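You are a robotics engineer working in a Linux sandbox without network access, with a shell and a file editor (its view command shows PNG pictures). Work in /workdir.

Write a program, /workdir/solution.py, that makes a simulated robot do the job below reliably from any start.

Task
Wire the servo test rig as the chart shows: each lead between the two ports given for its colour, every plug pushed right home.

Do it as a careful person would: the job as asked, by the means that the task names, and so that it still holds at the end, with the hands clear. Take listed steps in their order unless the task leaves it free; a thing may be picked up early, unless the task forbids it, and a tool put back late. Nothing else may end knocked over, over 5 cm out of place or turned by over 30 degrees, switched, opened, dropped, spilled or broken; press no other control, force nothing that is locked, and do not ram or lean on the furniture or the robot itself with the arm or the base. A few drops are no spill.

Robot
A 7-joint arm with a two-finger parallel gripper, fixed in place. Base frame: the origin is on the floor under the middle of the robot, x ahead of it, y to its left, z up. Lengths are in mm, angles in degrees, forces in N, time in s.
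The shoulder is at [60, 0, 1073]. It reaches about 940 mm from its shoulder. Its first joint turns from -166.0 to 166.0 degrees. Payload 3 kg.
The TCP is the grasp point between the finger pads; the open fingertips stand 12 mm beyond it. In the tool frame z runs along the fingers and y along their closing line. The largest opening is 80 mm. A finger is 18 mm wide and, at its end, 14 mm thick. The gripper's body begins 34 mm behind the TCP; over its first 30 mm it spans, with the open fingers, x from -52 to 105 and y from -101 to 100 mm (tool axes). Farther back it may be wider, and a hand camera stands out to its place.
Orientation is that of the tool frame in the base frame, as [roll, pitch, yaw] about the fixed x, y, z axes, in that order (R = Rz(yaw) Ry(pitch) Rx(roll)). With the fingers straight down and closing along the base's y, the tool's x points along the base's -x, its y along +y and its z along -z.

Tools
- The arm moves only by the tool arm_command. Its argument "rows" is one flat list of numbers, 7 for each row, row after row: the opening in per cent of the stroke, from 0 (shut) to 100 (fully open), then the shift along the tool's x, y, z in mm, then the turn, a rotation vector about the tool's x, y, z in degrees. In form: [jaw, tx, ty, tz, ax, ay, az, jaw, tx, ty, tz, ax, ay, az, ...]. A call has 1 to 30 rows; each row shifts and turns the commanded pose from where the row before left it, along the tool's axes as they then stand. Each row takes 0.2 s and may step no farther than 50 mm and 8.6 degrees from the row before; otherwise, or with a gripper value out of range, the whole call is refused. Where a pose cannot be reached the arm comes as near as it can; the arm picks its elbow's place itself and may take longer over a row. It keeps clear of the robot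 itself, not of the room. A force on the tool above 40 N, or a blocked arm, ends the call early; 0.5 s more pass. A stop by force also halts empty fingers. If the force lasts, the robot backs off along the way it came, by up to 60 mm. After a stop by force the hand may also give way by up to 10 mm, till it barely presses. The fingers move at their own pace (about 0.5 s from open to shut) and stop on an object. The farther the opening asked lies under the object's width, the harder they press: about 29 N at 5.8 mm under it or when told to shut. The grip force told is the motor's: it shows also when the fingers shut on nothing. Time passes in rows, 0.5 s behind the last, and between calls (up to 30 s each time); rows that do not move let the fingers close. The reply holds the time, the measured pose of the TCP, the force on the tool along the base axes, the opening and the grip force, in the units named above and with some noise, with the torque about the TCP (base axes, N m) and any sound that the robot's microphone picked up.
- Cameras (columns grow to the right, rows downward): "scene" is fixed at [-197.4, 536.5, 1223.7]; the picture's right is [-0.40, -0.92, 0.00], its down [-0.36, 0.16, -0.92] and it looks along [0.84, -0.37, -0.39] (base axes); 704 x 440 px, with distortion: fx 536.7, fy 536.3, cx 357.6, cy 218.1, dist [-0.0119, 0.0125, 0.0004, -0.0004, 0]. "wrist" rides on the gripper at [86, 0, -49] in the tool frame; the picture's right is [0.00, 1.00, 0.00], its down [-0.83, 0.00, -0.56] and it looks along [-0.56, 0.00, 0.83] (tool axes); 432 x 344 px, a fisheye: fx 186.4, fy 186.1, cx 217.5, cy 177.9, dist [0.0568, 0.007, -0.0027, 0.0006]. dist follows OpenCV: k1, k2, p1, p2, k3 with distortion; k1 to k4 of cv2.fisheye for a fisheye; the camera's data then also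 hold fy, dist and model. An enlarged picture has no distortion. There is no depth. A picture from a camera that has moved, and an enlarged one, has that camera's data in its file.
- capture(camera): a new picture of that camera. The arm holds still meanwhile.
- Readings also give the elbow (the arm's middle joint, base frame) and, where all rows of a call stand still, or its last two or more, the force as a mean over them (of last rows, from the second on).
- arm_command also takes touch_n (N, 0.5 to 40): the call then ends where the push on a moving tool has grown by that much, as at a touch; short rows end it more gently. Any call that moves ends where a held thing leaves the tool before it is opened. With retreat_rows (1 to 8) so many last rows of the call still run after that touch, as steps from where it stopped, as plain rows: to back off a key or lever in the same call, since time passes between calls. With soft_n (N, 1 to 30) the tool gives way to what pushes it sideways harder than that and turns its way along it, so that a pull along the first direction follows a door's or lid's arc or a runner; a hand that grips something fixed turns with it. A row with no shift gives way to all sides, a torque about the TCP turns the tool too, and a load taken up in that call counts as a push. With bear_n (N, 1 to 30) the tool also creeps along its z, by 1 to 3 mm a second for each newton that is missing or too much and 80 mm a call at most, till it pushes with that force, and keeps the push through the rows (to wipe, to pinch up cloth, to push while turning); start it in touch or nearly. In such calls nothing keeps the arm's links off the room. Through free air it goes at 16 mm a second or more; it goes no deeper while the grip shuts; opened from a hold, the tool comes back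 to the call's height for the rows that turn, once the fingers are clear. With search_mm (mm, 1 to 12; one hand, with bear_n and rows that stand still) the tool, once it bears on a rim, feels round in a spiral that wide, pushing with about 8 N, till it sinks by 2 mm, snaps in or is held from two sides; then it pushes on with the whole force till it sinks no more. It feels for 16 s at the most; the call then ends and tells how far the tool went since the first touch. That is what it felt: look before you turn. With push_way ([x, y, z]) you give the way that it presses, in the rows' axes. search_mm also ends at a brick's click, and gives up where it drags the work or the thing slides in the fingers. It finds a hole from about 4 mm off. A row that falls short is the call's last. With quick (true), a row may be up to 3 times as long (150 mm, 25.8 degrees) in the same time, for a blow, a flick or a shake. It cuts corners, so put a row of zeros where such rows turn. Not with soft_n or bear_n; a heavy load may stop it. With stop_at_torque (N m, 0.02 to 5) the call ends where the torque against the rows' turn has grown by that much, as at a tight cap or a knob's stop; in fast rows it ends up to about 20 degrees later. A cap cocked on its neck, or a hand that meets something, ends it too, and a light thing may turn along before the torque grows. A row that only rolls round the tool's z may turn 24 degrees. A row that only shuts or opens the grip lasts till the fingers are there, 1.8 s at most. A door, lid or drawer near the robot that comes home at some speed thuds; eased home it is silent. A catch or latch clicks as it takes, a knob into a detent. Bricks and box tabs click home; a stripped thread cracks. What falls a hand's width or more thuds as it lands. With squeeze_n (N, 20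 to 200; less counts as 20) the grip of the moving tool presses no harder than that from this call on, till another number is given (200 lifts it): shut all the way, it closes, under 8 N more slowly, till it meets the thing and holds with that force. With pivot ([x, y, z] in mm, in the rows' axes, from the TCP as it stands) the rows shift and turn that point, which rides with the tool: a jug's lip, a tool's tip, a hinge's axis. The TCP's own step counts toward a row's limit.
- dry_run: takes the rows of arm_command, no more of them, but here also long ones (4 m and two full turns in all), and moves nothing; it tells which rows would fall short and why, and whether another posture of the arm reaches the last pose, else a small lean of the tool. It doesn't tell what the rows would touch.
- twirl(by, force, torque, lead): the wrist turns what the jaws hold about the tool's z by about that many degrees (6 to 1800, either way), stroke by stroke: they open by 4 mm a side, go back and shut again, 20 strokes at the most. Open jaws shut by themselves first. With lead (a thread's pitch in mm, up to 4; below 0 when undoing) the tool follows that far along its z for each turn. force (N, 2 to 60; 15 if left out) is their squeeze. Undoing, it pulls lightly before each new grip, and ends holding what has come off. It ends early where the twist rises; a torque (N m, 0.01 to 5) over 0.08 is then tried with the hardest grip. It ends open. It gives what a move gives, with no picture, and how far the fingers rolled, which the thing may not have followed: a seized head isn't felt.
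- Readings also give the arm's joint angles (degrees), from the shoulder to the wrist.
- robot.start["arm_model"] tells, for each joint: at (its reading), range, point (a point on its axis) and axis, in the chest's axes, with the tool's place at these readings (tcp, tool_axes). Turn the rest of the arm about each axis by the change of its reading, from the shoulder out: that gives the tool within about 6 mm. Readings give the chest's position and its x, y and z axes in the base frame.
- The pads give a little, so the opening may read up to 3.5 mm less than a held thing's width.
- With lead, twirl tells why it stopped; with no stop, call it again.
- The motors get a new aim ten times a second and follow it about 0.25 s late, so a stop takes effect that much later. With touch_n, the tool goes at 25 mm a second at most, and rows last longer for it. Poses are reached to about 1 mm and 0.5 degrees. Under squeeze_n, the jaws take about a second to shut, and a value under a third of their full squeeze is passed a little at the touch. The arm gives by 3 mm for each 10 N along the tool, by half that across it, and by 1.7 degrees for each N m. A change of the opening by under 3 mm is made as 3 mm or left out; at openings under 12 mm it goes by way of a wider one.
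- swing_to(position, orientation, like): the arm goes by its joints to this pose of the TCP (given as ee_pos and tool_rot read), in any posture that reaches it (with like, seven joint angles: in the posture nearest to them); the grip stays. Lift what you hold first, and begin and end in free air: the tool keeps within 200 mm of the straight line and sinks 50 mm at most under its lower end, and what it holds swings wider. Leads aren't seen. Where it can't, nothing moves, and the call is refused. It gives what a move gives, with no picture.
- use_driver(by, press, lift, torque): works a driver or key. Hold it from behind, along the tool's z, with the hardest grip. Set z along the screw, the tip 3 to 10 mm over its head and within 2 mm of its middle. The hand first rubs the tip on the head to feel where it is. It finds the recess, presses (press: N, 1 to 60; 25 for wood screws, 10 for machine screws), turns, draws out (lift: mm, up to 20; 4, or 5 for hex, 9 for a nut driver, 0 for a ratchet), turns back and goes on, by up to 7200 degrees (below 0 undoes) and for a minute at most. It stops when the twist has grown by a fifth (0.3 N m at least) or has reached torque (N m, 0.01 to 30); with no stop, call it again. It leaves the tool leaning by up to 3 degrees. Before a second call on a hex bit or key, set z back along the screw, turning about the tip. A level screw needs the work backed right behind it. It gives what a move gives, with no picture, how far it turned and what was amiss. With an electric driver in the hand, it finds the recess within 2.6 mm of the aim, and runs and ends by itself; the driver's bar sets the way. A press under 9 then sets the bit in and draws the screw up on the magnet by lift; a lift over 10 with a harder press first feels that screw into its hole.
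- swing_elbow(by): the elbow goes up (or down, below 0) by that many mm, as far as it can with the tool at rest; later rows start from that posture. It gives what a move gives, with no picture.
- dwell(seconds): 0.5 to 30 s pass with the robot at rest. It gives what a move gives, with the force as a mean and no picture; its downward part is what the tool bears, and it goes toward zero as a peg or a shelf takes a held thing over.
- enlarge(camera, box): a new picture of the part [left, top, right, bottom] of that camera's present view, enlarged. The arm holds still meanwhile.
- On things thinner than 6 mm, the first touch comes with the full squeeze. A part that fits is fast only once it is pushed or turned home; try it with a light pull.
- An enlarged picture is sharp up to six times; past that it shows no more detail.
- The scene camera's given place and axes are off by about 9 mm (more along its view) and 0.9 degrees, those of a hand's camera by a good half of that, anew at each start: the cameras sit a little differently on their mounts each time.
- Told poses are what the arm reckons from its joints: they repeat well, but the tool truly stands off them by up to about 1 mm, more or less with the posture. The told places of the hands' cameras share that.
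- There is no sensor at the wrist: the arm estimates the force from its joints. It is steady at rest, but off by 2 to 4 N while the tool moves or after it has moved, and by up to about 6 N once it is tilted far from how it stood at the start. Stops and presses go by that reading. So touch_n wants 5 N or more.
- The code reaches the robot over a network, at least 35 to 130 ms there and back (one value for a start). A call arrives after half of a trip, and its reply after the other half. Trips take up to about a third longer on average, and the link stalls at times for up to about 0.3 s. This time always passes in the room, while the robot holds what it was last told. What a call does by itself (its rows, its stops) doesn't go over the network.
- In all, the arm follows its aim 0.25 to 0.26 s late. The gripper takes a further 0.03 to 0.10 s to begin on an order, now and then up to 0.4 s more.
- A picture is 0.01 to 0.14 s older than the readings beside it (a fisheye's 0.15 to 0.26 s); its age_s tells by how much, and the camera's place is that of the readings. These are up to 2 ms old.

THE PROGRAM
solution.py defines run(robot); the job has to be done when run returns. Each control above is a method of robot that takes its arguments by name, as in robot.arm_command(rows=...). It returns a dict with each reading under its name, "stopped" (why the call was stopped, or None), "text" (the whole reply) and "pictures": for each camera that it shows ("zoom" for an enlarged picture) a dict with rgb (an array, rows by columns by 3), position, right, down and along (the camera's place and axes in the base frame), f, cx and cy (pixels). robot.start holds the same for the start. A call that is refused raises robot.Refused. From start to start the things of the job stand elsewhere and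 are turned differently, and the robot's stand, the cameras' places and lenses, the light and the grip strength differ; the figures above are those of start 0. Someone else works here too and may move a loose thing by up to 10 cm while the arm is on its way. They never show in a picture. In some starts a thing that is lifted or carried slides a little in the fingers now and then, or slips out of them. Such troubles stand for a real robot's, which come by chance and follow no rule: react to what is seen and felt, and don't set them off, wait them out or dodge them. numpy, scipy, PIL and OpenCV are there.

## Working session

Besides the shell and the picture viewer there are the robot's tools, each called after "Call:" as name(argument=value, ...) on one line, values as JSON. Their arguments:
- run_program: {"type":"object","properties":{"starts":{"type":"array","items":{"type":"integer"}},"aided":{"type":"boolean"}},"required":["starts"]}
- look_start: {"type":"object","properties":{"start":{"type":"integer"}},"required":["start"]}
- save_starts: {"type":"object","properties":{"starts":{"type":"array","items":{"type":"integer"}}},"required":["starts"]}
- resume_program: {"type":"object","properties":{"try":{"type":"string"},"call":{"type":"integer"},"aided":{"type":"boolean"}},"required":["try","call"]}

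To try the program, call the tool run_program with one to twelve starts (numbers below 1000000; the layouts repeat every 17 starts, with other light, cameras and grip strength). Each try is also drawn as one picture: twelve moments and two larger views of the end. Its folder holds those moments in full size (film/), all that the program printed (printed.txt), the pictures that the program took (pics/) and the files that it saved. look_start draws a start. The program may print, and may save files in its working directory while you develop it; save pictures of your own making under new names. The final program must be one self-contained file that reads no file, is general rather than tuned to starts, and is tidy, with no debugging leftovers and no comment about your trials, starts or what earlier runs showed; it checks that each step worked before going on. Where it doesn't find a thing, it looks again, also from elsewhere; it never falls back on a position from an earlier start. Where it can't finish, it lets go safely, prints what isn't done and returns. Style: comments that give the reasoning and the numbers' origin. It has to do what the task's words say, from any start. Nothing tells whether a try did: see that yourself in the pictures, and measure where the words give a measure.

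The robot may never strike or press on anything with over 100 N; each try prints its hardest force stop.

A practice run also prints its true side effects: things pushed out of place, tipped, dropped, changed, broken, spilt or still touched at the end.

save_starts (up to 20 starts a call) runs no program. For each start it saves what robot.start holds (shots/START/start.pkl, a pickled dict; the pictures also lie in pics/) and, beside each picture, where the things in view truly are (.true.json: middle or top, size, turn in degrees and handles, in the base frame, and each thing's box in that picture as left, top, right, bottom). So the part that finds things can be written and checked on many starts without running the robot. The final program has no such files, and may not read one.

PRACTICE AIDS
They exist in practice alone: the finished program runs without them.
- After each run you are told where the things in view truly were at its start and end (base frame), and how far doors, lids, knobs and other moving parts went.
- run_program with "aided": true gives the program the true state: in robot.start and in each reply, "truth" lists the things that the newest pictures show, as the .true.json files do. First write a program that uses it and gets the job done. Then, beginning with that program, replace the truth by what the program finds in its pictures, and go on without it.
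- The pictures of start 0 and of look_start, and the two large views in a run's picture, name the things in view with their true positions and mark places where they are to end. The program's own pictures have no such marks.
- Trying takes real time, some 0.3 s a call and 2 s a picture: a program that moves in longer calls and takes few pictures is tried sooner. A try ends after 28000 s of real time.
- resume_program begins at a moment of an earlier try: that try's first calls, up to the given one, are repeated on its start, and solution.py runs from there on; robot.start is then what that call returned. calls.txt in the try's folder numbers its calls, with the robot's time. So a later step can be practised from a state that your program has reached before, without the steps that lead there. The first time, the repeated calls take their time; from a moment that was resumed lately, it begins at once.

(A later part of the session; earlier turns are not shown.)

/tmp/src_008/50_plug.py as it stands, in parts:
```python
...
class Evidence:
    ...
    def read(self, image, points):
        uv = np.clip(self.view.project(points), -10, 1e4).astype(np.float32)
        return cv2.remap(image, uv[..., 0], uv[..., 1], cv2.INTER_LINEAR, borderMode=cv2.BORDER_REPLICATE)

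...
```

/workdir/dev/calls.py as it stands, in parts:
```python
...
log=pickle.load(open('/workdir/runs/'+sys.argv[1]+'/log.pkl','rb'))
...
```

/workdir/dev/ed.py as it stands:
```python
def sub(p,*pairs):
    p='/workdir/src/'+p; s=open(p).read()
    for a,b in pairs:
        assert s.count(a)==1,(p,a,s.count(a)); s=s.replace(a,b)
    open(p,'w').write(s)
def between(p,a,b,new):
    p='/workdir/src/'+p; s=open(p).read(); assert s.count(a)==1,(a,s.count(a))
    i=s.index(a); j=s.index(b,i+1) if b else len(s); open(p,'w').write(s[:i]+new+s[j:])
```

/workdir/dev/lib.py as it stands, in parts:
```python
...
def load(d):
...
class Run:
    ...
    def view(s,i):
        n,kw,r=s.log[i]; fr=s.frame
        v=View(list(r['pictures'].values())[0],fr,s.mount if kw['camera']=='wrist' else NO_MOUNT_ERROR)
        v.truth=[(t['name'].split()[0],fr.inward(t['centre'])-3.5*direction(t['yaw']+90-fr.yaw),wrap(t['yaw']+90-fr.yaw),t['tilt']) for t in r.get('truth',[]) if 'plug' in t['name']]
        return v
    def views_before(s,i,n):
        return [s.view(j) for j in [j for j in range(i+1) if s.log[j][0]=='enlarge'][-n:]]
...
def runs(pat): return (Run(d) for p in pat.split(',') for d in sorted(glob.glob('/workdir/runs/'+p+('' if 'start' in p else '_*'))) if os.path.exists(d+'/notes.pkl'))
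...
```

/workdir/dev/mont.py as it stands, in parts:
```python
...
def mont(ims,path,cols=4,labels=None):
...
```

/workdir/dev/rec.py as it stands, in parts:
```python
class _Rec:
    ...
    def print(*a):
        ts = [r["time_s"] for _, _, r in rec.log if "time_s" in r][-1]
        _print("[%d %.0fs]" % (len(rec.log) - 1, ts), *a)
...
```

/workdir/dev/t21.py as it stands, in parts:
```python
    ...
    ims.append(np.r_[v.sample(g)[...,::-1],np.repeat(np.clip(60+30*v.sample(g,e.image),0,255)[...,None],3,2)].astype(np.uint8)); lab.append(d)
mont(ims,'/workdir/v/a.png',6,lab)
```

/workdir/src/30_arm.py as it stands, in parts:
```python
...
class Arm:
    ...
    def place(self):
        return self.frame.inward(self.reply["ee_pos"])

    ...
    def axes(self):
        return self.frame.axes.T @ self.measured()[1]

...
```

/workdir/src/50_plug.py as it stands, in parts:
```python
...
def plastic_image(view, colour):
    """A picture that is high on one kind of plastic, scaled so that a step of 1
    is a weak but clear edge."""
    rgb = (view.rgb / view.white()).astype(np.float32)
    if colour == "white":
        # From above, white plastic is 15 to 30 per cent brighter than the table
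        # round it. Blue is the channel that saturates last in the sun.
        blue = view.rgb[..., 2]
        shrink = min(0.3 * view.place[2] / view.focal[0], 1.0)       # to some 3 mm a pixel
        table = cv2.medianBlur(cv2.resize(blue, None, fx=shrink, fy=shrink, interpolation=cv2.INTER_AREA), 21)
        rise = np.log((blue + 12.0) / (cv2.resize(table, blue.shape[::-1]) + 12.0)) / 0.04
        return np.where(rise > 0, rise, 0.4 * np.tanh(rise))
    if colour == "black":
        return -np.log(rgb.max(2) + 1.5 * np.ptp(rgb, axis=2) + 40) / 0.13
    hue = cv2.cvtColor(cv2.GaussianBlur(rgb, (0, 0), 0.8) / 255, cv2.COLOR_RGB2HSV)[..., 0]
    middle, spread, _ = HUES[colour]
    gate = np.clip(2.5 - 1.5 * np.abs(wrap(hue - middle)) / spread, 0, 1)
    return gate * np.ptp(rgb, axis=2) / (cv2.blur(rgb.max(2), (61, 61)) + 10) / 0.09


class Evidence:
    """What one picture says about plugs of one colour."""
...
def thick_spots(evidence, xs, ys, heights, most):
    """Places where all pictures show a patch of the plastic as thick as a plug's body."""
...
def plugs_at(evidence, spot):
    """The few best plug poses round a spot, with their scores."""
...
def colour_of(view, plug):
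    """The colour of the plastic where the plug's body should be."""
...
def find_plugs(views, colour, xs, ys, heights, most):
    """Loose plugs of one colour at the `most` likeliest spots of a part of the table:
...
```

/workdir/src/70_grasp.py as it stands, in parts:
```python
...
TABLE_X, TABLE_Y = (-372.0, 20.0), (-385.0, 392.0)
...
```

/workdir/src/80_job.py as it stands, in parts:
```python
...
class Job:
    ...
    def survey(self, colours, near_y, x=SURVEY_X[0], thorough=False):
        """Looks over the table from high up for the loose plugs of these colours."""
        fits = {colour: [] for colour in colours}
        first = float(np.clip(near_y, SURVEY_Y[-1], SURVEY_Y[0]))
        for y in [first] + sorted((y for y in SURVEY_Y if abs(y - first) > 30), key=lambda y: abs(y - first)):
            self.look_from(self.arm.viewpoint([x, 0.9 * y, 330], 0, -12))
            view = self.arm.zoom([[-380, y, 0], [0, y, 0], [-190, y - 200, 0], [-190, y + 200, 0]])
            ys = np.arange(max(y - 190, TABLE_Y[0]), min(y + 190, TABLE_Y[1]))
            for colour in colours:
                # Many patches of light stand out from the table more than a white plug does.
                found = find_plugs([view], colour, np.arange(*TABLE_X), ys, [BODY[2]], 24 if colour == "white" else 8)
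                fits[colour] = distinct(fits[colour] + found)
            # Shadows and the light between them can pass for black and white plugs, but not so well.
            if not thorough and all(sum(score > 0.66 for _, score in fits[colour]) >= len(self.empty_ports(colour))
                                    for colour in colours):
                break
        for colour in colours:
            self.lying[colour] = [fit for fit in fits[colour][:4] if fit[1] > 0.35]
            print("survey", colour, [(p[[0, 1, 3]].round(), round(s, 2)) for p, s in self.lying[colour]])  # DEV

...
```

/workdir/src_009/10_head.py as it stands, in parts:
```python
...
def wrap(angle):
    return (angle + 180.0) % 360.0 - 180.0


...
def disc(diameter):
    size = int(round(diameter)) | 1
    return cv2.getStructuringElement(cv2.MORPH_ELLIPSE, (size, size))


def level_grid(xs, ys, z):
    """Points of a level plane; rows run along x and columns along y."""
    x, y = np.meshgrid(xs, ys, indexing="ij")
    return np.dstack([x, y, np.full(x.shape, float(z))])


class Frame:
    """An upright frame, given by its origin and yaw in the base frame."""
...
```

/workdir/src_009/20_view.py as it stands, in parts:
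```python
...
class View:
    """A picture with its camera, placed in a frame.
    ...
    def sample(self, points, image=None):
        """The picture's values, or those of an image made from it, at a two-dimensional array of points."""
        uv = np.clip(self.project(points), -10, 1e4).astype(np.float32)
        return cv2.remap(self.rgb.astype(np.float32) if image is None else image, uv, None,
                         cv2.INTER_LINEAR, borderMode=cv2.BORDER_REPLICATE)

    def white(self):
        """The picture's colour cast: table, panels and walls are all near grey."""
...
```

```bash
cd /workdir; python3 dev/brief.py 015 | sed -E 's/ \|straighten \[[^]]*\]!//; s/ back [0-9]+//g' | grep -E "^##|[A-Z]{3}|!" | cut -c1-400
```

```text
## 015_start17 909s whi gre red bla blu yel che DONE
## 015_start18 1293s yel whi gre red blu bla che DONE
75 white [3, 4] |81 -30 0 [-63 -201 16 15 20] c7.0 NOTFINAL |87 -4 0 [-49 -150 16 15 15] c0.3 |11.2 |l4 [-140 110] |e0.2 |s[2.9 0 -0.4]
171 green [9] |177 16 0 [-154 -212 14 -39 0] c8.2 sweep NOTFINAL |0.0!
212 red [1, 2] |224 -17 45 [-67 137 19 -38 20] c25.4 sweep NOTFINAL |2.1! |LIFT False 0.0 [-0.4 -2.4 -1.7]
235 red [1, 2] |241 -42 25 [-74 147 15 -31 10] c17.0 sweep NOTFINAL |247 -42 0 [-73 154 16 -41 20] c17.6 sweep NOTFINAL |259 -42 25 [-75 147 16 -31 15] c17.0 sweep NOTFINAL |3.5! |laid [-130 125 70 0 6]!
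275 red [1, 2] |281 -30 -25 [-117 128 14 -9 0] c8.3 NOTFINAL |287 -10 45 [-101 117 16 31 15] c7.0 sweep |299 -30 12 [-120 123 15 -2 10] c7.4 NOTFINAL |311 -30 -25 [-117 128 14 -9 0] c8.3 NOTFINAL |22.8! |laid [-275 60 70 -0 8]!
327 red [1, 2] |333 -4 45 [-263 69 14 51 0] c3.2 |339 16 -45 [-254 51 15 -54 5] c9.4 NOTFINAL |down [1.8 -0.4 5.6] [0.1 -1.8 3.4] TOUCH
352 red [1, 2] |358 2 45 [-258 71 14 52 0] c3.5 |364 16 -45 [-252 51 14 -54 0] c9.4 NOTFINAL |382 16 -45 [-252 50 14 -54 0] c9.4 NOTFINAL |down [1.2 -0 3.7] [-0.6 -0.8 0.7] TOUCH |10.8 |l2 [-140 240] |e-1.2 |s[-8.3 -0.6 1.5]
505 black [0] |511 -4 0 [-193 229 14 73 0] c0.2 |15.4! |laid [-260 125 70 0 2.9]!
## 015_start19 1687s yel whi gre red bla blu che whi che whi che DONE
47 yellow [11] |53 -4 0 [-253 -207 25 38 -20] c7.2 sweep NOTFINAL |65 -10 12 [-259 -212 26 49 -7] c3.7 sweep |0.0!
276 green [8] |282 -4 0 [-237 -56 22 18 -20] c0.0 |11.1 |e-6.5 |s[-23.6 -2.9 5.3] NOSNAP |laid [-245 -95 70 0 1.1]!
301 green [8] |307 -4 0 [-232 -76 14 19 0] c0.0 |down [0.7 -0.1 2.8] [0.9 1.1 0.7] TOUCH |15.1! |laid [-240 -80 70 0 1.8]!
322 green [8] |328 -4 0 [-239 -73 14 9 0] c0.0 |down [0.3 -0.8 2.9] [0.8 -0.2 3.1] TOUCH |11.3 |e8.0 |b[-3.5 -0.3 -2.6] NOSNAP |s[2.6 1.1 -1.5]
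349 red [1, 2] |355 -4 0 [-144 155 14 -12 0] c0.0 |down [0.6 0.4 11.1] [-0 -0.6 2.2] TOUCH
510 check |OUT 3 None |REPLUG 4! |regrip 11.1! |pulled True [-79.1 33.3 50] [1.5 -0.5 0.7] 11.1! |l3 [-140 20] |e9.5 |b[-0.7 -0.3 -0.2]
647 check |OUT 4 None |REPLUG 3! |regrip 11.1! |pulled True [-77.8 103.8 50.3] [1.1 0.3 1.7] 11.1! |l3 [-140 20] |e10.3 |b[-0.3 -0.2 0.2]
694 white [4] |700 -1 0 [-124 25 16 -95 20] c2.5 |11.3 |e-5.2 |s[-11.4 -3.5 1.2] NOSNAP sank |b[-1.8 -3.5 -0.8]
## 015_start20 1049s red bla blu yel whi gre che DONE
233 white [3, 4] |239 -4 0 [-119 -135 15 14 5] c2.9 sweep |245 -4 0 [-123 -182 14 13 0] c2.5 sweep |257 -4 0 [-123 -183 14 13 0] c2.5 sweep |263 -1 0 [-120 -182 16 13 0] c3.0 sweep |10.9 |hoist failed [-172.7 -193.9 136.7] [5.5 0.5 -6.3] 10.9 TOUCH! |slacken True [-65 -189.9 89.5] [0.6 -0.6 -2.3] 10.9! |l3 [-140 20] |e-0.7 |s[-0.6 -0.6 -0.7]
287 white [4] |293 -4 0 [-169 3 16 -45 0] c0.0 |14.8! |laid [-215 -15 70 0 -0.6]!
## 015_start21 1058s blu yel gre red bla whi che DONE
72 yellow [6, 11] |78 -30 0 [-150 97 14 -25 0] c8.5 sweep NOTFINAL |84 16 -25 [-109 62 18 -38 -7] c8.9 NOTFINAL |102 -30 0 [-150 97 14 -25 0] c8.5 sweep NOTFINAL |4.8! |laid [-220 -30 70 -0 0.6]!
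122 yellow [6, 11] |128 -4 0 [-187 -50 16 -52 20] c0.4 |11.2 |l6 [-140 -270] |e-1.8 |s[-5.9 -2 1.3] NOSNAP sank |b[-5.7 -2.4 1.3] NOSNAP |s[-1.7 -1.3 1]
## 015_start22 1007s yel red whi gre blu bla che DONE
307 black [0] |313 2 25 [-181 236 16 71 0] c2.3 |11.2 |e3.5 |s[-13.3 -4.1 4.9] NOSNAP |b[-9.5 -3.9 0] NOSNAP |s[-9.9 1.6 2.9] NOSNAP |b[-9.4 1.6 2.7] NOSNAP |laid [-250 150 70 0 10.3]!
## 015_start24 1454s yel gre red whi bla blu che bla che DONE
237 black [0, 5] |243 2 45 [-132 -45 14 60 0] c5.5 sweep |249 -10 45 [-144 -68 15 78 5] c8.2 sweep |down [1 -0.8 9.8] [0.3 -0.5 1.9] TOUCH |straighten [-41.5, -2.5, 0.4, 132.8, -0.3, 49.7, -41.2]!
280 black [0, 5] |286 -4 0 [-134 -69 15 30 5] c4.0 sweep |298 -10 45 [-139 -72 15 75 5] c7.2 sweep |down [0 0.4 10] [1 -0.4 1.3] TOUCH |caught [-133 -65.4 119.2] [3.6 2.7 -1.7]! |slacken True [-65.7 -39.2 87.7] [-0.6 -1.4 0.6] 25.8! |straighten [-37.7, -2.4, -3.5, 132.6, -0.4, 50.0, -41.2]!
332 black [0, 5] |338 -7 0 [-140 -51 15 17 5] c2.3 sweep |down [-0.4 -0 10.3] [-0 -1.1 -0.7] TOUCH
377 black [0, 5] |407 -1 0 [-133 -49 14 16 0] c0.2 |down [0.1 -0.5 10.4] [-0.3 -0.1 0.4] TOUCH
420 black [0, 5] |426 -42 0 [-164 -87 14 27 0] c11.2 sweep NOTFINAL |3.0! |laid [-265 -195 70 0 -1.3]! |straighten [-39.8, -2.6, -1.6, 132.9, -0.1, 49.7, -41.3]!
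498 black [5] |504 -4 0 [-167 41 15 -68 0] c0.0 |15.2! |laid [-240 105 70 0 1.8]!
569 check |OUT 5 None |REPLUG 0! |regrip 11.2! |pulled True [-79.1 268.2 49.6] [3.1 -0.7 0] 11.2! |l0 [-140 10] |e9.3 |b[-0.5 0.1 -0.6]
## 015_start27 1152s yel whi gre red bla blu che DONE
50 yellow [11] |56 2 0 [-179 -192 14 -0 0] c0.4 |down [0.7 -0.3 2] [0.4 -1.2 0.8] TOUCH |11.4 |e1.6 |s[-15.1 4.5 0.1] NOSNAP |laid [-170 -220 70 -0 -0.4]!
76 yellow [11] |82 -4 0 [-183 -233 20 -50 20] c0.0 |15.3! |laid [-155 -195 70 -0 0.8]!
355 black [5] |361 -4 0 [-178 28 14 -70 0] c0.0 |14.0! |laid [-135 10 70 0 1.8]!
## 015_start28 1520s bla whi blu yel gre red che yel che DONE
98 white [4] |104 -4 0 [-146 2 15 -86 10] c0.7 |11.1 |e-4.6 |s[-8.9 -2.7 0.6] NOSNAP sank |b[-8.6 -2.9 0.7] NOSNAP |s[-4.7 -2.5 0.7]
127 blue [7, 10] |133 2 -12 [-49 -177 16 15 15] c1.8 |139 -42 0 [-67 -241 16 30 15] c7.6 NOTFINAL |11.1 |l7 [-140 -250] |e9.5 |b[-4.7 -0.5 -1] NOSNAP |s[-4.7 -0.1 -1] NOSNAP sank |b[0.9 -0.3 -0.6]
219 yellow [11] |225 -10 12 [-222 -193 14 12 0] c1.2 |11.1 |e-9.2 |s[-17.1 -0.5 -5.8] NOSNAP |b[4 0.2 -8.5] NOSNAP |s[3.5 4.5 -13.2] NOSNAP |b[4.2 1.9 -15.2] NOSNAP |laid [-190 -260 70 0 -0.2]!
247 yellow [11] |253 -4 0 [-153 -241 21 44 20] c5.1 NOTFINAL |15.4! |laid [-190 -260 70 0 -6.2]!
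273 yellow [11] |279 -4 0 [-198 -257 21 9 20] c5.2 NOTFINAL |15.4! |laid [-190 -260 70 -0 -8.7]!
293 yellow [11] |299 -10 0 [-204 -258 17 8 20] c5.6 NOTFINAL |15.4! |laid [-190 -260 70 0 -8.9]!
325 yellow [11] |331 -4 0 [-191 -257 21 10 20] c5.2 NOTFINAL |15.1! |laid [-190 -260 70 -0 -8.5]!
357 yellow [11] |363 -17 0 [-210 -258 16 8 20] c6.0 NOTFINAL |15.4! |laid [-190 -260 70 -0 -9.2]!
387 green [8, 9] |393 -1 25 [-138 260 15 16 -7] c2.1 |399 -4 0 [-134 303 14 -11 0] c0.0 |11.1 |l9 [-140 -40] |e8.1 |b[-4.8 -1.4 -1.4] NOSNAP |s[-1.1 -0.7 -1.1]
491 check |OUT 11 None |REPLUG 6! |regrip 11.1! |pulled True [-78.5 -55.2 50.3] [1.7 0.4 -0.4] 11.1! |l6 [-140 -270] |e8.9 |b[-0.6 -0.9 0.5]
536 yellow [11] |542 -4 0 [-288 -214 18 152 -7] c0.0 |15.4! |laid [-210 -250 70 -0 1.9]!
556 yellow [11] |562 -4 0 [-233 -294 26 106 15] c0.0 |14.6! |laid [-190 -275 70 0 0.9]!
576 yellow [11] |582 -4 0 [-228 -302 22 98 15] c0.0 |11.1 |e8.7 |b[-1.4 0.5 0.2] LIMIT
## 015_start30 972s yel whi gre red bla blu che DONE
181 red [1, 2] |187 -30 0 [-121 181 14 7 0] c6.6 NOTFINAL |193 -42 0 [-129 204 14 6 0] c7.3 NOTFINAL |5.3! |laid [-195 265 70 0 -0.6]!
## 015_start32 1799s whi gre red bla blu yel che whi che whi che whi che DONE
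345 yellow [6, 11] |351 -4 0 [-82 94 15 -25 10] c0.2 |11.0 |l6 [-140 -270] |e1.5 |s[-4.6 -0.4 2.5] NOSNAP sank |b[-4.4 -0.4 2.5] NOSNAP |s[0.7 0.2 2]
393 check |OUT 3 None |REPLUG 4! |regrip 11.0! |pulled True [-78.8 33 50] [1.6 2.5 -0.7] 11.0! |l3 [-170 0] |e7.3 |s[0.2 0.6 1.4]
528 check |OUT 4 None |REPLUG 3! |regrip 11.0! |pulled True [-78.6 104 50.1] [0.7 2.5 0.3] 11.0! |l3 [-150 20] |e10.6 |b[0.2 0.6 -0.5]
663 check |OUT 4 None |REPLUG 3! |regrip 11.0! |pulled True [-78.3 103.8 50.1] [2.4 2.5 -1.2] 11.0! |l3 [-150 20] |e8.2 |b[-1 0.4 -0.3]
## 015_start46 939s red blu yel whi gre bla che DONE
174 white [3, 4] |180 -1 0 [-136 -135 14 -24 0] c0.2 |11.1 |hoist failed [-145.3 -128.8 178.4] [6.9 3.7 -4.9] 11.1 TOUCH! |slacken True [-65.2 -102.9 90.3] [-0.8 1.5 -2.4] 11.1! |l4 [-160 100] |e-1.5 |s[-0.7 -0.4 -0.3]
```

```bash
cd /workdir && grep -E "survey white|close|===== white" runs/015_start32/printed.txt | sed -E 's/array//g; s/ +/ /g' | sed -n 4,12p | cut -c1-260; echo; grep -E "survey white|close|===== white" runs/015_start19/printed.txt | sed -E 's/array//g; s/ +/ /g' | sed -n 12,20p | cut -c1-260; python3 - <<'EOF'
import sys; sys.path.insert(0,'/workdir/dev')
from lib import *
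for d,ids in (('015_start32',(48,450,585)),('015_start19',(125,570))):
    r=Run(d)
    for i in ids:
        j=[j for j in range(i,i+9) if r.log[j][0]=='enlarge'][0]; print(d,j,[t for t in r.view(j).truth if t[0]=='white'])
EOF
```

```text
[48 120s] survey white [(([-184., 168., 98.]), 0.69), (([-53., 257., -9.]), 0.52), (([-42., -60., 144.]), 0.4), (([-156., 4., -74.]), 0.4)]
[48 120s] ===== white [3]
[54 128s] close [('red', ([-128.3, 176.8, 5.9, 39. , 0.3, -0.3]), 0.57)]
[60 138s] close [('green', ([-63.7, 243.3, 6.1, -7.4, 0.4, -0.7]), 0.77), ('green', ([-57.7, 288.9, 6.1, -7.6, 0.4, -1.1]), 0.75), ('black', ([-58.1, 277.9, 6.9, -19.5, 6.6, -0. ]), 0.34), ('black', ([-72.2, 235.1, 6.4, -19.6, -0.3, 0.7]), 0.32)]
[66 147s] close [('black', ([-59.6, -82. , 6.4, -2.9, 0.9, -2.1]), 0.69), ('black', ([-57.4, -36.4, 6.9, -3.6, 1.6, -7.4]), 0.66)]
[72 156s] close [('yellow', ([-87. , 17.8, 5.2, 0.1, 0.7, 0.5]), 0.54), ('yellow', ([-101.4, 16.3, 20.4, -177.8, -12.9, -5.9]), 0.35), ('black', ([-193.8, -31.4, 5.4, -178.7, 3.1, -1. ]), 0.31)]
[80 175s] survey white [(([-184., 168., 98.]), 0.63), (([-60., 256., 166.]), 0.6), (([ -59., -54., -186.]), 0.6), (([ -24., 246., -159.]), 0.57)]
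[80 175s] ===== white [3]
[86 185s] close [('red', ([-128.2, 176.7, 5.7, 39.2, 0.6, -0.2]), 0.57)]

[126 271s] close []
[149 354s] survey white [(([-166., 129., 39.]), 0.66), (([-367., 190., -81.]), 0.54), (([-59., -61., 171.]), 0.46), (([-261., 202., -28.]), 0.37)]
[149 354s] ===== white [3]
[155 362s] close [('red', ([-140.7, 153.2, 6.4, -16.2, 0.6, -0.8]), 0.77), ('black', ([-165.5, 150.6, 5.4, -26.2, 2.7, 0.3]), 0.36)]
[161 371s] close []
[167 383s] close [('black', ([-87.8, -35.9, 6.3, -26.9, 0.7, -0.3]), 0.7), ('black', ([-108.3, -75.8, 6. , -31.7, -0.8, 2.6]), 0.45), ('black', ([-127.5, -72. , 12.7, 0.3, 15. , 2.9]), 0.33)]
[173 393s] close []
[181 414s] survey white [(([ -53., 296., -103.]), 0.74), (([-166., 128., 39.]), 0.65), (([-52., -89., 98.]), 0.61), (([-369., 197., 83.]), 0.53)]
[181 414s] ===== white [3]
015_start32 48 [('white', array([-16.2,  33.4,  42.2]), np.float64(-0.043810407094241555), 90), ('white', array([-184.7,  167.2,    5.2]), np.float64(97.95618959290573), 88)]
015_start32 450 [('white', array([-15.5, 104.8,  42.2]), np.float64(-1.0438104070942416), 90), ('white', array([-186.5,  -32.1,    5.2]), np.float64(-58.04381040709424), 90)]
015_start32 585 [('white', array([-15.5, 104.8,  42.2]), np.float64(-0.043810407094241555), 90), ('white', array([-159.3,  -20.5,    5.2]), np.float64(-49.04381040709424), 90)]
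015_start19 126 [('white', array([-107. , -140.1,    6.9]), np.float64(34.93481823202481), 90), ('white', array([ -77.3, -174.1,    6.9]), np.float64(35.93481823202481), 90)]
015_start19 571 [('white', array([-150.2,    3.1,    6.9]), np.float64(-110.06518176797519), 90), ('white', array([-16.1, 104.3,  43.9]), np.float64(-0.06518176797519004), 90)]
```

```bash
cd /workdir && cat > dev/t22.py <<'EOF'
import sys; sys.path.insert(0,'/workdir/dev')
from lib import *
ims=[];lab=[]
for arg in sys.argv[2:]:
    d,i=arg.split(':'); i=int(i); c=sys.argv[1]
    r=Run(d); vs=r.views_before(i,3); t=min((t for v in vs for t in v.truth if t[0]==c and t[1][2]<38),key=lambda t:abs(t[1][1]-vs[2].place[1])); xy=t[1][:2]
    ev=[Evidence(v,c) for v in vs]
    print(d,i,t[1],round(t[2]),'spots',[s for s in thick_spots(ev,xy[0]+np.arange(-48,49.),xy[1]+np.arange(-48,49.),(6,11,16,22,30),5)],[(p,round(s,2),[colour_of(v,p) for v in vs]) for p,s in plugs_at(ev,np.array([*xy,6.]))])
    for v,e in zip(vs,ev):
        g=level_grid(xy[0]-np.arange(-42,42,1/3),xy[1]-np.arange(-42,42,1/3),6)
        ims.append(np.r_[v.sample(g)[...,::-1],np.repeat(np.clip(60+30*v.sample(g,e.image-np.median(e.image)*(c=='black')),0,255)[...,None],3,2)].astype(np.uint8)); lab.append(d)
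mont(ims,'/workdir/v/a.png',6,lab)
EOF
python3 dev/t22.py white 015_start32:54 015_start19:155 | cut -c1-500
```

```text
015_start32 54 [-184.7  167.2    5.2] 98 spots [array([-159.7,  170.2,    6. ]), array([-136.7,  143.2,    6. ]), array([-162.7,  126.2,   11. ]), array([-184.7,  166.2,   30. ]), array([-227.7,  187.2,    6. ])] [(array([-183.7,  167.1,    6.2,   97.7,   -6.2,    0.1]), 0.31, ['white', 'white', 'white']), (array([-183.1,  167.2,    6.4,  -86. ,    6.6,   -0.5]), 0.23, ['white', 'white', 'white']), (array([-183.7,  167.1,    6.2,   97.7,   -6. ,    0.3]), 0.3, ['white', 'white', 'white'])]
015_start19 155 [-167.4  127.1    6.9] 39 spots [array([-131.4,  175.1,    6. ]), array([-201.4,  148.1,    6. ]), array([-133.4,  118.1,    6. ]), array([-195.4,   79.1,   16. ]), array([-206.4,  116.1,    6. ])] [(array([-166.3,  127.1,    6. ,   39.3,   -1.3,    2.7]), 0.35, ['white', 'white', 'white']), (array([-166.6,  127.1,    6.2, -140.8,    5.7,   -1.9]), 0.27, ['white', 'white', 'white']), (array([-166.3,  127.1,    5.9,   39.2,   -1.5,    2.9]), 0.35, ['white', 'white', 'white'])]
```

View /workdir/v/a.png

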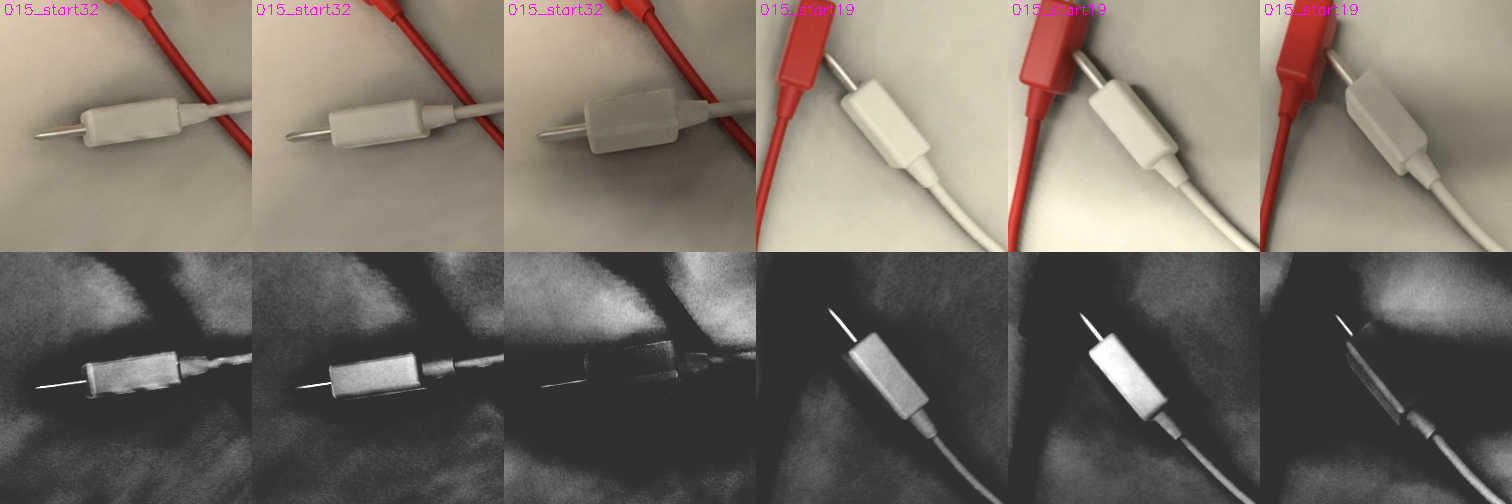

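```bash
cd /workdir && cat > dev/mkset.py <<'EOF'
import sys,re; sys.path.insert(0,'/workdir/dev')
from lib import *
close=[];sur=[]
for r in runs('007,008,009,015'):
    seen=[]; n=0
    for l in open(r.d+'/printed.txt'):
        m=re.match(r'\[(\d+) \d+s\] close (.*)',l)
        if not m: continue
        i=int(m.group(1)); vs=r.views_before(i,3); mid=np.array([vs[0].place[0]+10,(vs[0].place[1]+vs[1].place[1])/2])
        # the middle of the enlarged picture
        mid=np.mean([v.place+v.axes[:,2]*(-v.place[2]/v.axes[2,2]) for v in vs],0)[:2]
        T=max(([t for t in v.truth if t[0]=='white' and t[1][2]<38] for v in vs),key=len)
        near=[t for t in T if np.abs(t[1][:2]-mid).max()<30]
        if any(np.linalg.norm(mid-s)<10 for s in seen): continue
        seen.append(mid)
        if not near:
            n+=1
            if n%5: continue
        close.append((r.name,i,[(v.picture,r.frame.origin,r.frame.yaw,r.mount) for v in vs],mid,T,near))
    k=0
    for i,(nm,kw,x) in enumerate(r.log):
        if nm=='enlarge' and i>15 and r.view(i).place[2]>300 and r.log[i-1][2].get('opening',0)>70:
            v=r.view(i); y=v.place[1]/.9; T=[t for t in v.truth if t[0]=='white' and t[1][2]<38]
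            near=[t for t in T if abs(t[1][1]-y)<165]
            key=tuple(np.round(t[1][:2]/10).tolist()[0] for t in near)
            if near and key!=k: k=key; sur.append((r.name,i,[(v.picture,r.frame.origin,r.frame.yaw,r.mount)],y,T,near))
print(len(close),sum(bool(c[5]) for c in close),len(sur)); pickle.dump((close,sur),open('/tmp/white.pkl','wb'))
EOF
python3 dev/mkset.py; cat > dev/t23.py <<'EOF'
import sys; sys.path.insert(0,'/workdir/dev')
import lib; from lib import *
from multiprocessing import Pool
close,sur=pickle.load(open('/tmp/white.pkl','rb'))
orig=lib.plastic_image
def variant(kind):
    def f(view,colour):
        if colour!='white' or kind=='cur': return orig(view,colour)
        blue=view.rgb[...,2]; scale=view.focal[0]/view.place[2]*abs(view.axes[2,2])
        if kind.startswith('med'):
            s=min(21/float(kind[3:])/scale,1)
            table=cv2.medianBlur(cv2.resize(blue,None,fx=s,fy=s,interpolation=cv2.INTER_AREA),21)
            rise=np.log((blue+12.)/(cv2.resize(table,blue.shape[::-1])+12.))/.04
            return np.where(rise>0,rise,.4*np.tanh(rise))
        if kind.startswith('top'):
            s=min(1/scale,1)
            small=cv2.resize(blue,None,fx=s,fy=s,interpolation=cv2.INTER_AREA)
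            if kind.endswith('c'): small=cv2.morphologyEx(small,cv2.MORPH_CLOSE,disc(7))
            table=cv2.GaussianBlur(cv2.morphologyEx(small,cv2.MORPH_OPEN,disc(float(kind[3:5]))).astype(np.float32),(0,0),1.0)
            rise=np.log((blue+12.)/(cv2.resize(table,blue.shape[::-1])+12.))/.04
            return np.where(rise>0,rise,.4*np.tanh(rise))
    return f
def one(a):
    kind,which,k=a; lib.plastic_image=variant(kind)
    name,i,pics,mid,T,near=(close,sur)[which][k]; vs=[View(p,Frame(o,y),m) for p,o,y,m in pics]
    if which==0: f=find_plugs(vs,'white',mid[0]+np.arange(-48,49.),mid[1]+np.arange(-48,49.),(6,11,16,22,30),5)
    else: f=find_plugs(vs,'white',np.arange(*TABLE_X),np.arange(max(mid-190,TABLE_Y[0]),min(mid+190,TABLE_Y[1])),[6],24)
    tol=(5,12)[which]
    good=lambda p,t:np.linalg.norm(p[:2]-t[1][:2])<tol and (which or abs(wrap(p[3]-t[2]))<20)
    tr=[max([(s,np.linalg.norm(p[:3]-t[1]),abs(abs(p[4])-abs(90-t[3]))) for p,s in f if good(p,t)],default=(0,0,0))+(name,i) for t in near]
    return tr,max([s for p,s in f if not any(good(p,t) for t in T)],default=0)
for kind in sys.argv[2:]:
    which=int(sys.argv[1]); t0=time.time()
    with Pool(2) as P: res=P.map(one,[(kind,which,k) for k in range(0,len((close,sur)[which]),1+which)])
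    tr=sorted(sum((r[0] for r in res),[])); fa=np.sort([r[1] for r in res]); a=np.array([t[:3] for t in tr])
    np.set_printoptions(precision=2)
    print(kind,'n',len(tr),'true low',a[:12,0],'med',np.median(a[:,0]).round(2),'| false high',fa[-8:],'med',np.median(fa).round(2),'| err90',np.percentile(a[:,1:],90,axis=0),'%.0fs'%(time.time()-t0),[t[3:] for t in tr[:5]])
EOF
export OMP_NUM_THREADS=1 OPENBLAS_NUM_THREADS=1; python3 dev/t23.py 0 cur med33 top23c top23
```

```text
127 7 188
cur n 10 true low [0.   0.   0.   0.   0.   0.   0.   0.48 0.59 0.6 ] med 0.0 | false high [0.3  0.3  0.34 0.34 0.34 0.35 0.37 0.39] med 0.17 | err90 [1.27 1.2 ] 41s [('007/3', 75), ('007/3', 75), ('008/3', 132), ('015/20', 134), ('015/20', 134)]
med33 n 10 true low [0.   0.   0.   0.   0.   0.   0.   0.53 0.6  0.62] med 0.0 | false high [0.33 0.35 0.35 0.36 0.36 0.37 0.38 0.39] med 0.18 | err90 [1.26 1.78] 47s [('007/3', 75), ('007/3', 75), ('008/3', 132), ('015/20', 134), ('015/20', 134)]
top23c n 10 true low [0.   0.   0.   0.   0.   0.   0.   0.56 0.61 0.61] med 0.0 | false high [0.36 0.36 0.36 0.36 0.38 0.38 0.4  0.41] med 0.18 | err90 [1.4  1.42] 37s [('007/3', 75), ('007/3', 75), ('008/3', 132), ('015/20', 134), ('015/20', 134)]
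top23 n 10 true low [0.   0.   0.   0.   0.   0.   0.   0.64 0.66 0.68] med 0.0 | false high [0.46 0.46 0.46 0.48 0.48 0.49 0.51 0.63] med 0.33 | err90 [1.46 2.11] 60s [('007/3', 75), ('007/3', 75), ('008/3', 132), ('015/20', 134), ('015/20', 134)]
```

```bash
cd /workdir && python3 - <<'EOF'
s=open('dev/mkset.py').read()
s=s.replace("        mid=np.mean([v.place+v.axes[:,2]*(-v.place[2]/v.axes[2,2]) for v in vs],0)[:2]\n","")
open('dev/mkset.py','w').write(s)
EOF
python3 dev/mkset.py; export OMP_NUM_THREADS=1 OPENBLAS_NUM_THREADS=1; python3 dev/t23.py 0 cur med33 top23c top23
```

```text
191 91 188
cur n 93 true low [0.   0.   0.   0.   0.   0.   0.   0.   0.37 0.38 0.4  0.4 ] med 0.54 | false high [0.43 0.44 0.44 0.47 0.5  0.51 0.53 0.65] med 0.2 | err90 [2.4  2.58] 109s [('008/16', 78), ('009/13', 138), ('009/13', 172), ('009/7', 168), ('015/19', 155)]
med33 n 93 true low [0.   0.   0.   0.   0.   0.   0.23 0.43 0.45 0.45 0.46 0.47] med 0.57 | false high [0.47 0.52 0.53 0.54 0.55 0.58 0.6  0.67] med 0.21 | err90 [2.34 2.59] 108s [('008/16', 78), ('009/13', 138), ('009/13', 172), ('009/7', 168), ('015/20', 293)]
top23c n 93 true low [0.   0.   0.   0.   0.   0.   0.45 0.51 0.53 0.53 0.53 0.54] med 0.62 | false high [0.46 0.47 0.55 0.6  0.6  0.62 0.68 0.71] med 0.25 | err90 [2.23 2.03] 102s [('008/16', 78), ('009/13', 138), ('009/13', 172), ('009/7', 168), ('015/20', 293)]
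top23 n 93 true low [0.   0.   0.   0.   0.   0.   0.43 0.55 0.59 0.59 0.6  0.6 ] med 0.69 | false high [0.56 0.56 0.58 0.63 0.67 0.71 0.72 0.74] med 0.37 | err90 [2.38 2.15] 108s [('008/16', 78), ('009/13', 138), ('009/13', 172), ('009/7', 168), ('015/20', 293)]
```

```bash
cd /workdir && export OMP_NUM_THREADS=1 OPENBLAS_NUM_THREADS=1; sed -i 's/^    return tr,max/    if os.environ.get("V") and (any(t[0]<.45 for t in tr) or any(s>.5 and not any(good(p,t) for t in T) for p,s in f)): print(name,i,[(t[1].round(),round(t[2]),t[3]) for t in near],[(p.round(),round(s,2)) for p,s in f[:2]])\n    return tr,max/' dev/t23.py; V=1 python3 dev/t23.py 0 top23c | sed -E 's/array//g; s/ +/ /g' | cut -c1-200; python3 dev/t23.py 1 cur top23c
```

```text
009/13 138 [(([-199., -38., 10.]), 112, 101)] [(([-203., -30., 10., -68., 12., -2.]), 0.71)]
009/13 172 [(([-117., 128., 10.]), -94, 100)] [(([-119., 122., 10., 86., 10., 3.]), 0.68), (([-129., 186., 6., -86., -2., -2.]), 0.37)]
009/7 168 [(([-248., -65., 9.]), -139, 94)] [(([-254., -64., 8., -49., 4., -9.]), 0.62)]
008/16 78 [(([-193., 148., 6.]), -139, 90)] [(([-198., 145., 6., 50., -2., -7.]), 0.6), (([-221., 192., 12., -44., 13., 5.]), 0.27)]
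015/20 293 [(([-161., -6., 8.]), 135, 90)] [(([-166., -0., 9., -46., 1., -43.]), 0.6), (([-123., 27., 5., -49., 2., -0.]), 0.19)]
015/20 321 [(([-208., -27., 7.]), 48, 86)] [(([-208., -22., 7., -43., -4., -16.]), 0.55)]
top23c n 93 true low [0. 0. 0. 0. 0. 0. 0.45 0.51 0.53 0.53 0.53 0.54] med 0.62 | false high [0.46 0.47 0.55 0.6 0.6 0.62 0.68 0.71] med 0.25 | err90 [2.23 2.03] 79s [('008/16', 78), ('009/13', 138), 
cur n 114 true low [0.54 0.57 0.59 0.59 0.61 0.61 0.61 0.63 0.64 0.64 0.64 0.64] med 0.73 | false high [0.65 0.65 0.65 0.65 0.65 0.66 0.68 0.71] med 0.54 | err90 [3.58 0.  ] 77s [('015/24', 100), ('015/20', 177), ('009/4', 17), ('015/17', 50), ('015/19', 557)]
top23c n 114 true low [0.53 0.54 0.59 0.66 0.66 0.67 0.68 0.69 0.69 0.7  0.7  0.7 ] med 0.76 | false high [0.68 0.7  0.71 0.71 0.72 0.73 0.74 0.74] med 0.58 | err90 [3.59 0.  ] 75s [('015/20', 177), ('015/20', 231), ('015/24', 100), ('007/3', 199), ('009/4', 17)]
```

```bash
cd /workdir && cat > /tmp/e4.py <<'EOF'
import sys; sys.path.insert(0,'/workdir/dev')
from ed import *
between('50_plug.py','        blue = view.rgb[..., 2]\n','        return np.where(rise','''        blue = view.rgb[..., 2].astype(np.float32)
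        shrink = min(view.place[2] / abs(view.axes[2, 2]) / view.focal[0], 1.0)      # to a pixel a mm
        small = cv2.resize(blue, None, fx=shrink, fy=shrink, interpolation=cv2.INTER_AREA)
        # The bare table, with its shadows: closing wipes out dark cables, and opening the plugs.
        table = cv2.morphologyEx(cv2.morphologyEx(small, cv2.MORPH_CLOSE, disc(7)), cv2.MORPH_OPEN, disc(23))
        table = cv2.resize(cv2.GaussianBlur(table, (0, 0), 1.0), blue.shape[::-1])
        rise = np.log((blue + 12.0) / (table + 12.0)) / 0.04
''')
sub('80_job.py',('score > 0.66','score > 0.68'))
EOF
python3 /tmp/e4.py; python3 dev/sins.py 015_start24:338,407 015_start19:355,282 | cut -c1-200; python3 - <<'EOF'
import sys; sys.path.insert(0,'/workdir/dev')
from lib import *
for d,c,ids in (('015_start24','black',(338,407,426)),('015_start19','red',(355,370))):
    r=Run(d)
    for i in ids:
        j=[j for j in range(i,i+9) if r.log[j][0]=='enlarge'][0]; print(d,j,[(t[1],round(t[2])) for t in r.view(j).truth if t[0]==c])
EOF
python3 dev/calls.py 015_start19 356 360 | cut -c1-250; python3 dev/calls.py 015_start24 408 411 | cut -c1-250
```

```text
015_start24 338 black [-132.3  -48.3    6.7   17.     1.9   -0.6] [] {'yellow': 78, 'white': 107, 'own': 24}
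015_start24 407 black [-131.9  -48.3    6.1   16.4    0.9   -2.8] [] {'yellow': 10, 'white': 92, 'own': 31}
015_start19 355 red [-140.1  154.     6.   -12.2    0.7    0.1] [('red', array([-133.5,  206.2,    5.9,    4.5,   -0.1,   -0.4]))] {'white': 10, 'own': 23}
015_start19 282 green [-236.   -55.8   11.8   17.7  -21.1   -7.2] [] {'black': 42, 'white': 18, 'own': 29}
015_start24 338 [(array([-132.2,  -47.9,    6.3]), 17), (array([-127.9,  -66.5,    6.3]), 28)]
015_start24 407 [(array([-132.2,  -47.9,    6.3]), 17), (array([-128. ,  -66.5,    6.3]), 27)]
015_start24 426 [(array([-132.2,  -47.9,    6.3]), 17), (array([-127. ,  -67.5,    6.3]), 27)]
015_start19 355 [(array([-134.1,  206.8,    6.9]), 4), (array([-140.5,  154.8,    6.9]), -13)]
015_start19 376 [(array([-222.6,  167.8,  124.9]), 173), (array([-154.7,  156.8,  533.9]), 0)]
356 834.8 2 [-0.7  1.8 -0.  -0.  -0.  12.2] {} [503.9, 315.1, 839.7] [-180.0, -0.1, -147.2] [0.8, 0.2, 0.4] 18.7 ["joints allow a turn about the tool's z of:[160.0, -250.0]"]
357 836.1 4 [ 0.   0.  63.6 -0.   0.   0. ] {} [503.8, 314.8, 776.0] [-180.0, -0.1, -147.0] [0.6, -0.4, 0.7] 18.7 ["joints allow a turn about the tool's z of:[160.0, -250.0]"]
358 837.8 5 [ 0.   0.  23.2 -0.  -0.   0. ] {'touch_n': 10.0} [503.6, 315.4, 764.2] [-179.9, -0.2, -147.0] [0.4, -0.4, 2.2] 18.7 ["joints allow a turn about the tool's z of:[160.0, -250.0]", "stopped in row 5:the force on the tool changed by as much 
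359 838.7 1 [0. 0. 0. 0. 0. 0.] {} [503.5, 314.0, 764.2] [-179.9, -0.2, -147.0] [0.2, 0.8, 0.6] 26.7 ["joints allow a turn about the tool's z of:[160.0, -250.0]"]
360 847.9 12 [  -0.   -0. -215.   -0.   -0.    0.] {'touch_n': 10.0} [503.1, 314.5, 978.7] [-180.0, -0.1, -147.0] [0.5, -0.1, 0.0] 26.7 ["joints allow a turn about the tool's z of:[110.0, -210.0]"]
408 901.7 3 [-48.9  11.3   0.   -0.   -0.  -16.3] {} [490.0, -136.4, 840.9] [179.9, -0.3, -163.8] [-1.6, -1.1, 0.1] 19.2 ["joints allow a turn about the tool's z of:[160.0, -220.0]"]
409 903.1 4 [-0.  0. 64.  0.  0. -0.] {} [489.8, -137.0, 777.1] [179.9, -0.3, -163.9] [1.0, -0.6, 1.7] 19.2 ["joints allow a turn about the tool's z of:[200.0, -220.0]"]
410 904.5 5 [ 0.   0.  23.3 -0.   0.  -0. ] {'touch_n': 10.0} [490.1, -137.2, 764.1] [180.0, -0.3, -163.8] [-0.3, -0.1, 0.4] 19.2 ["joints allow a turn about the tool's z of:[200.0, -220.0]", "stopped in row 5:the force on the tool changed by as much
411 905.5 1 [0. 0. 0. 0. 0. 0.] {} [490.1, -137.2, 764.1] [180.0, -0.3, -163.8] [1.2, -0.7, 0.5] 27.2 ["joints allow a turn about the tool's z of:[200.0, -220.0]"]
```

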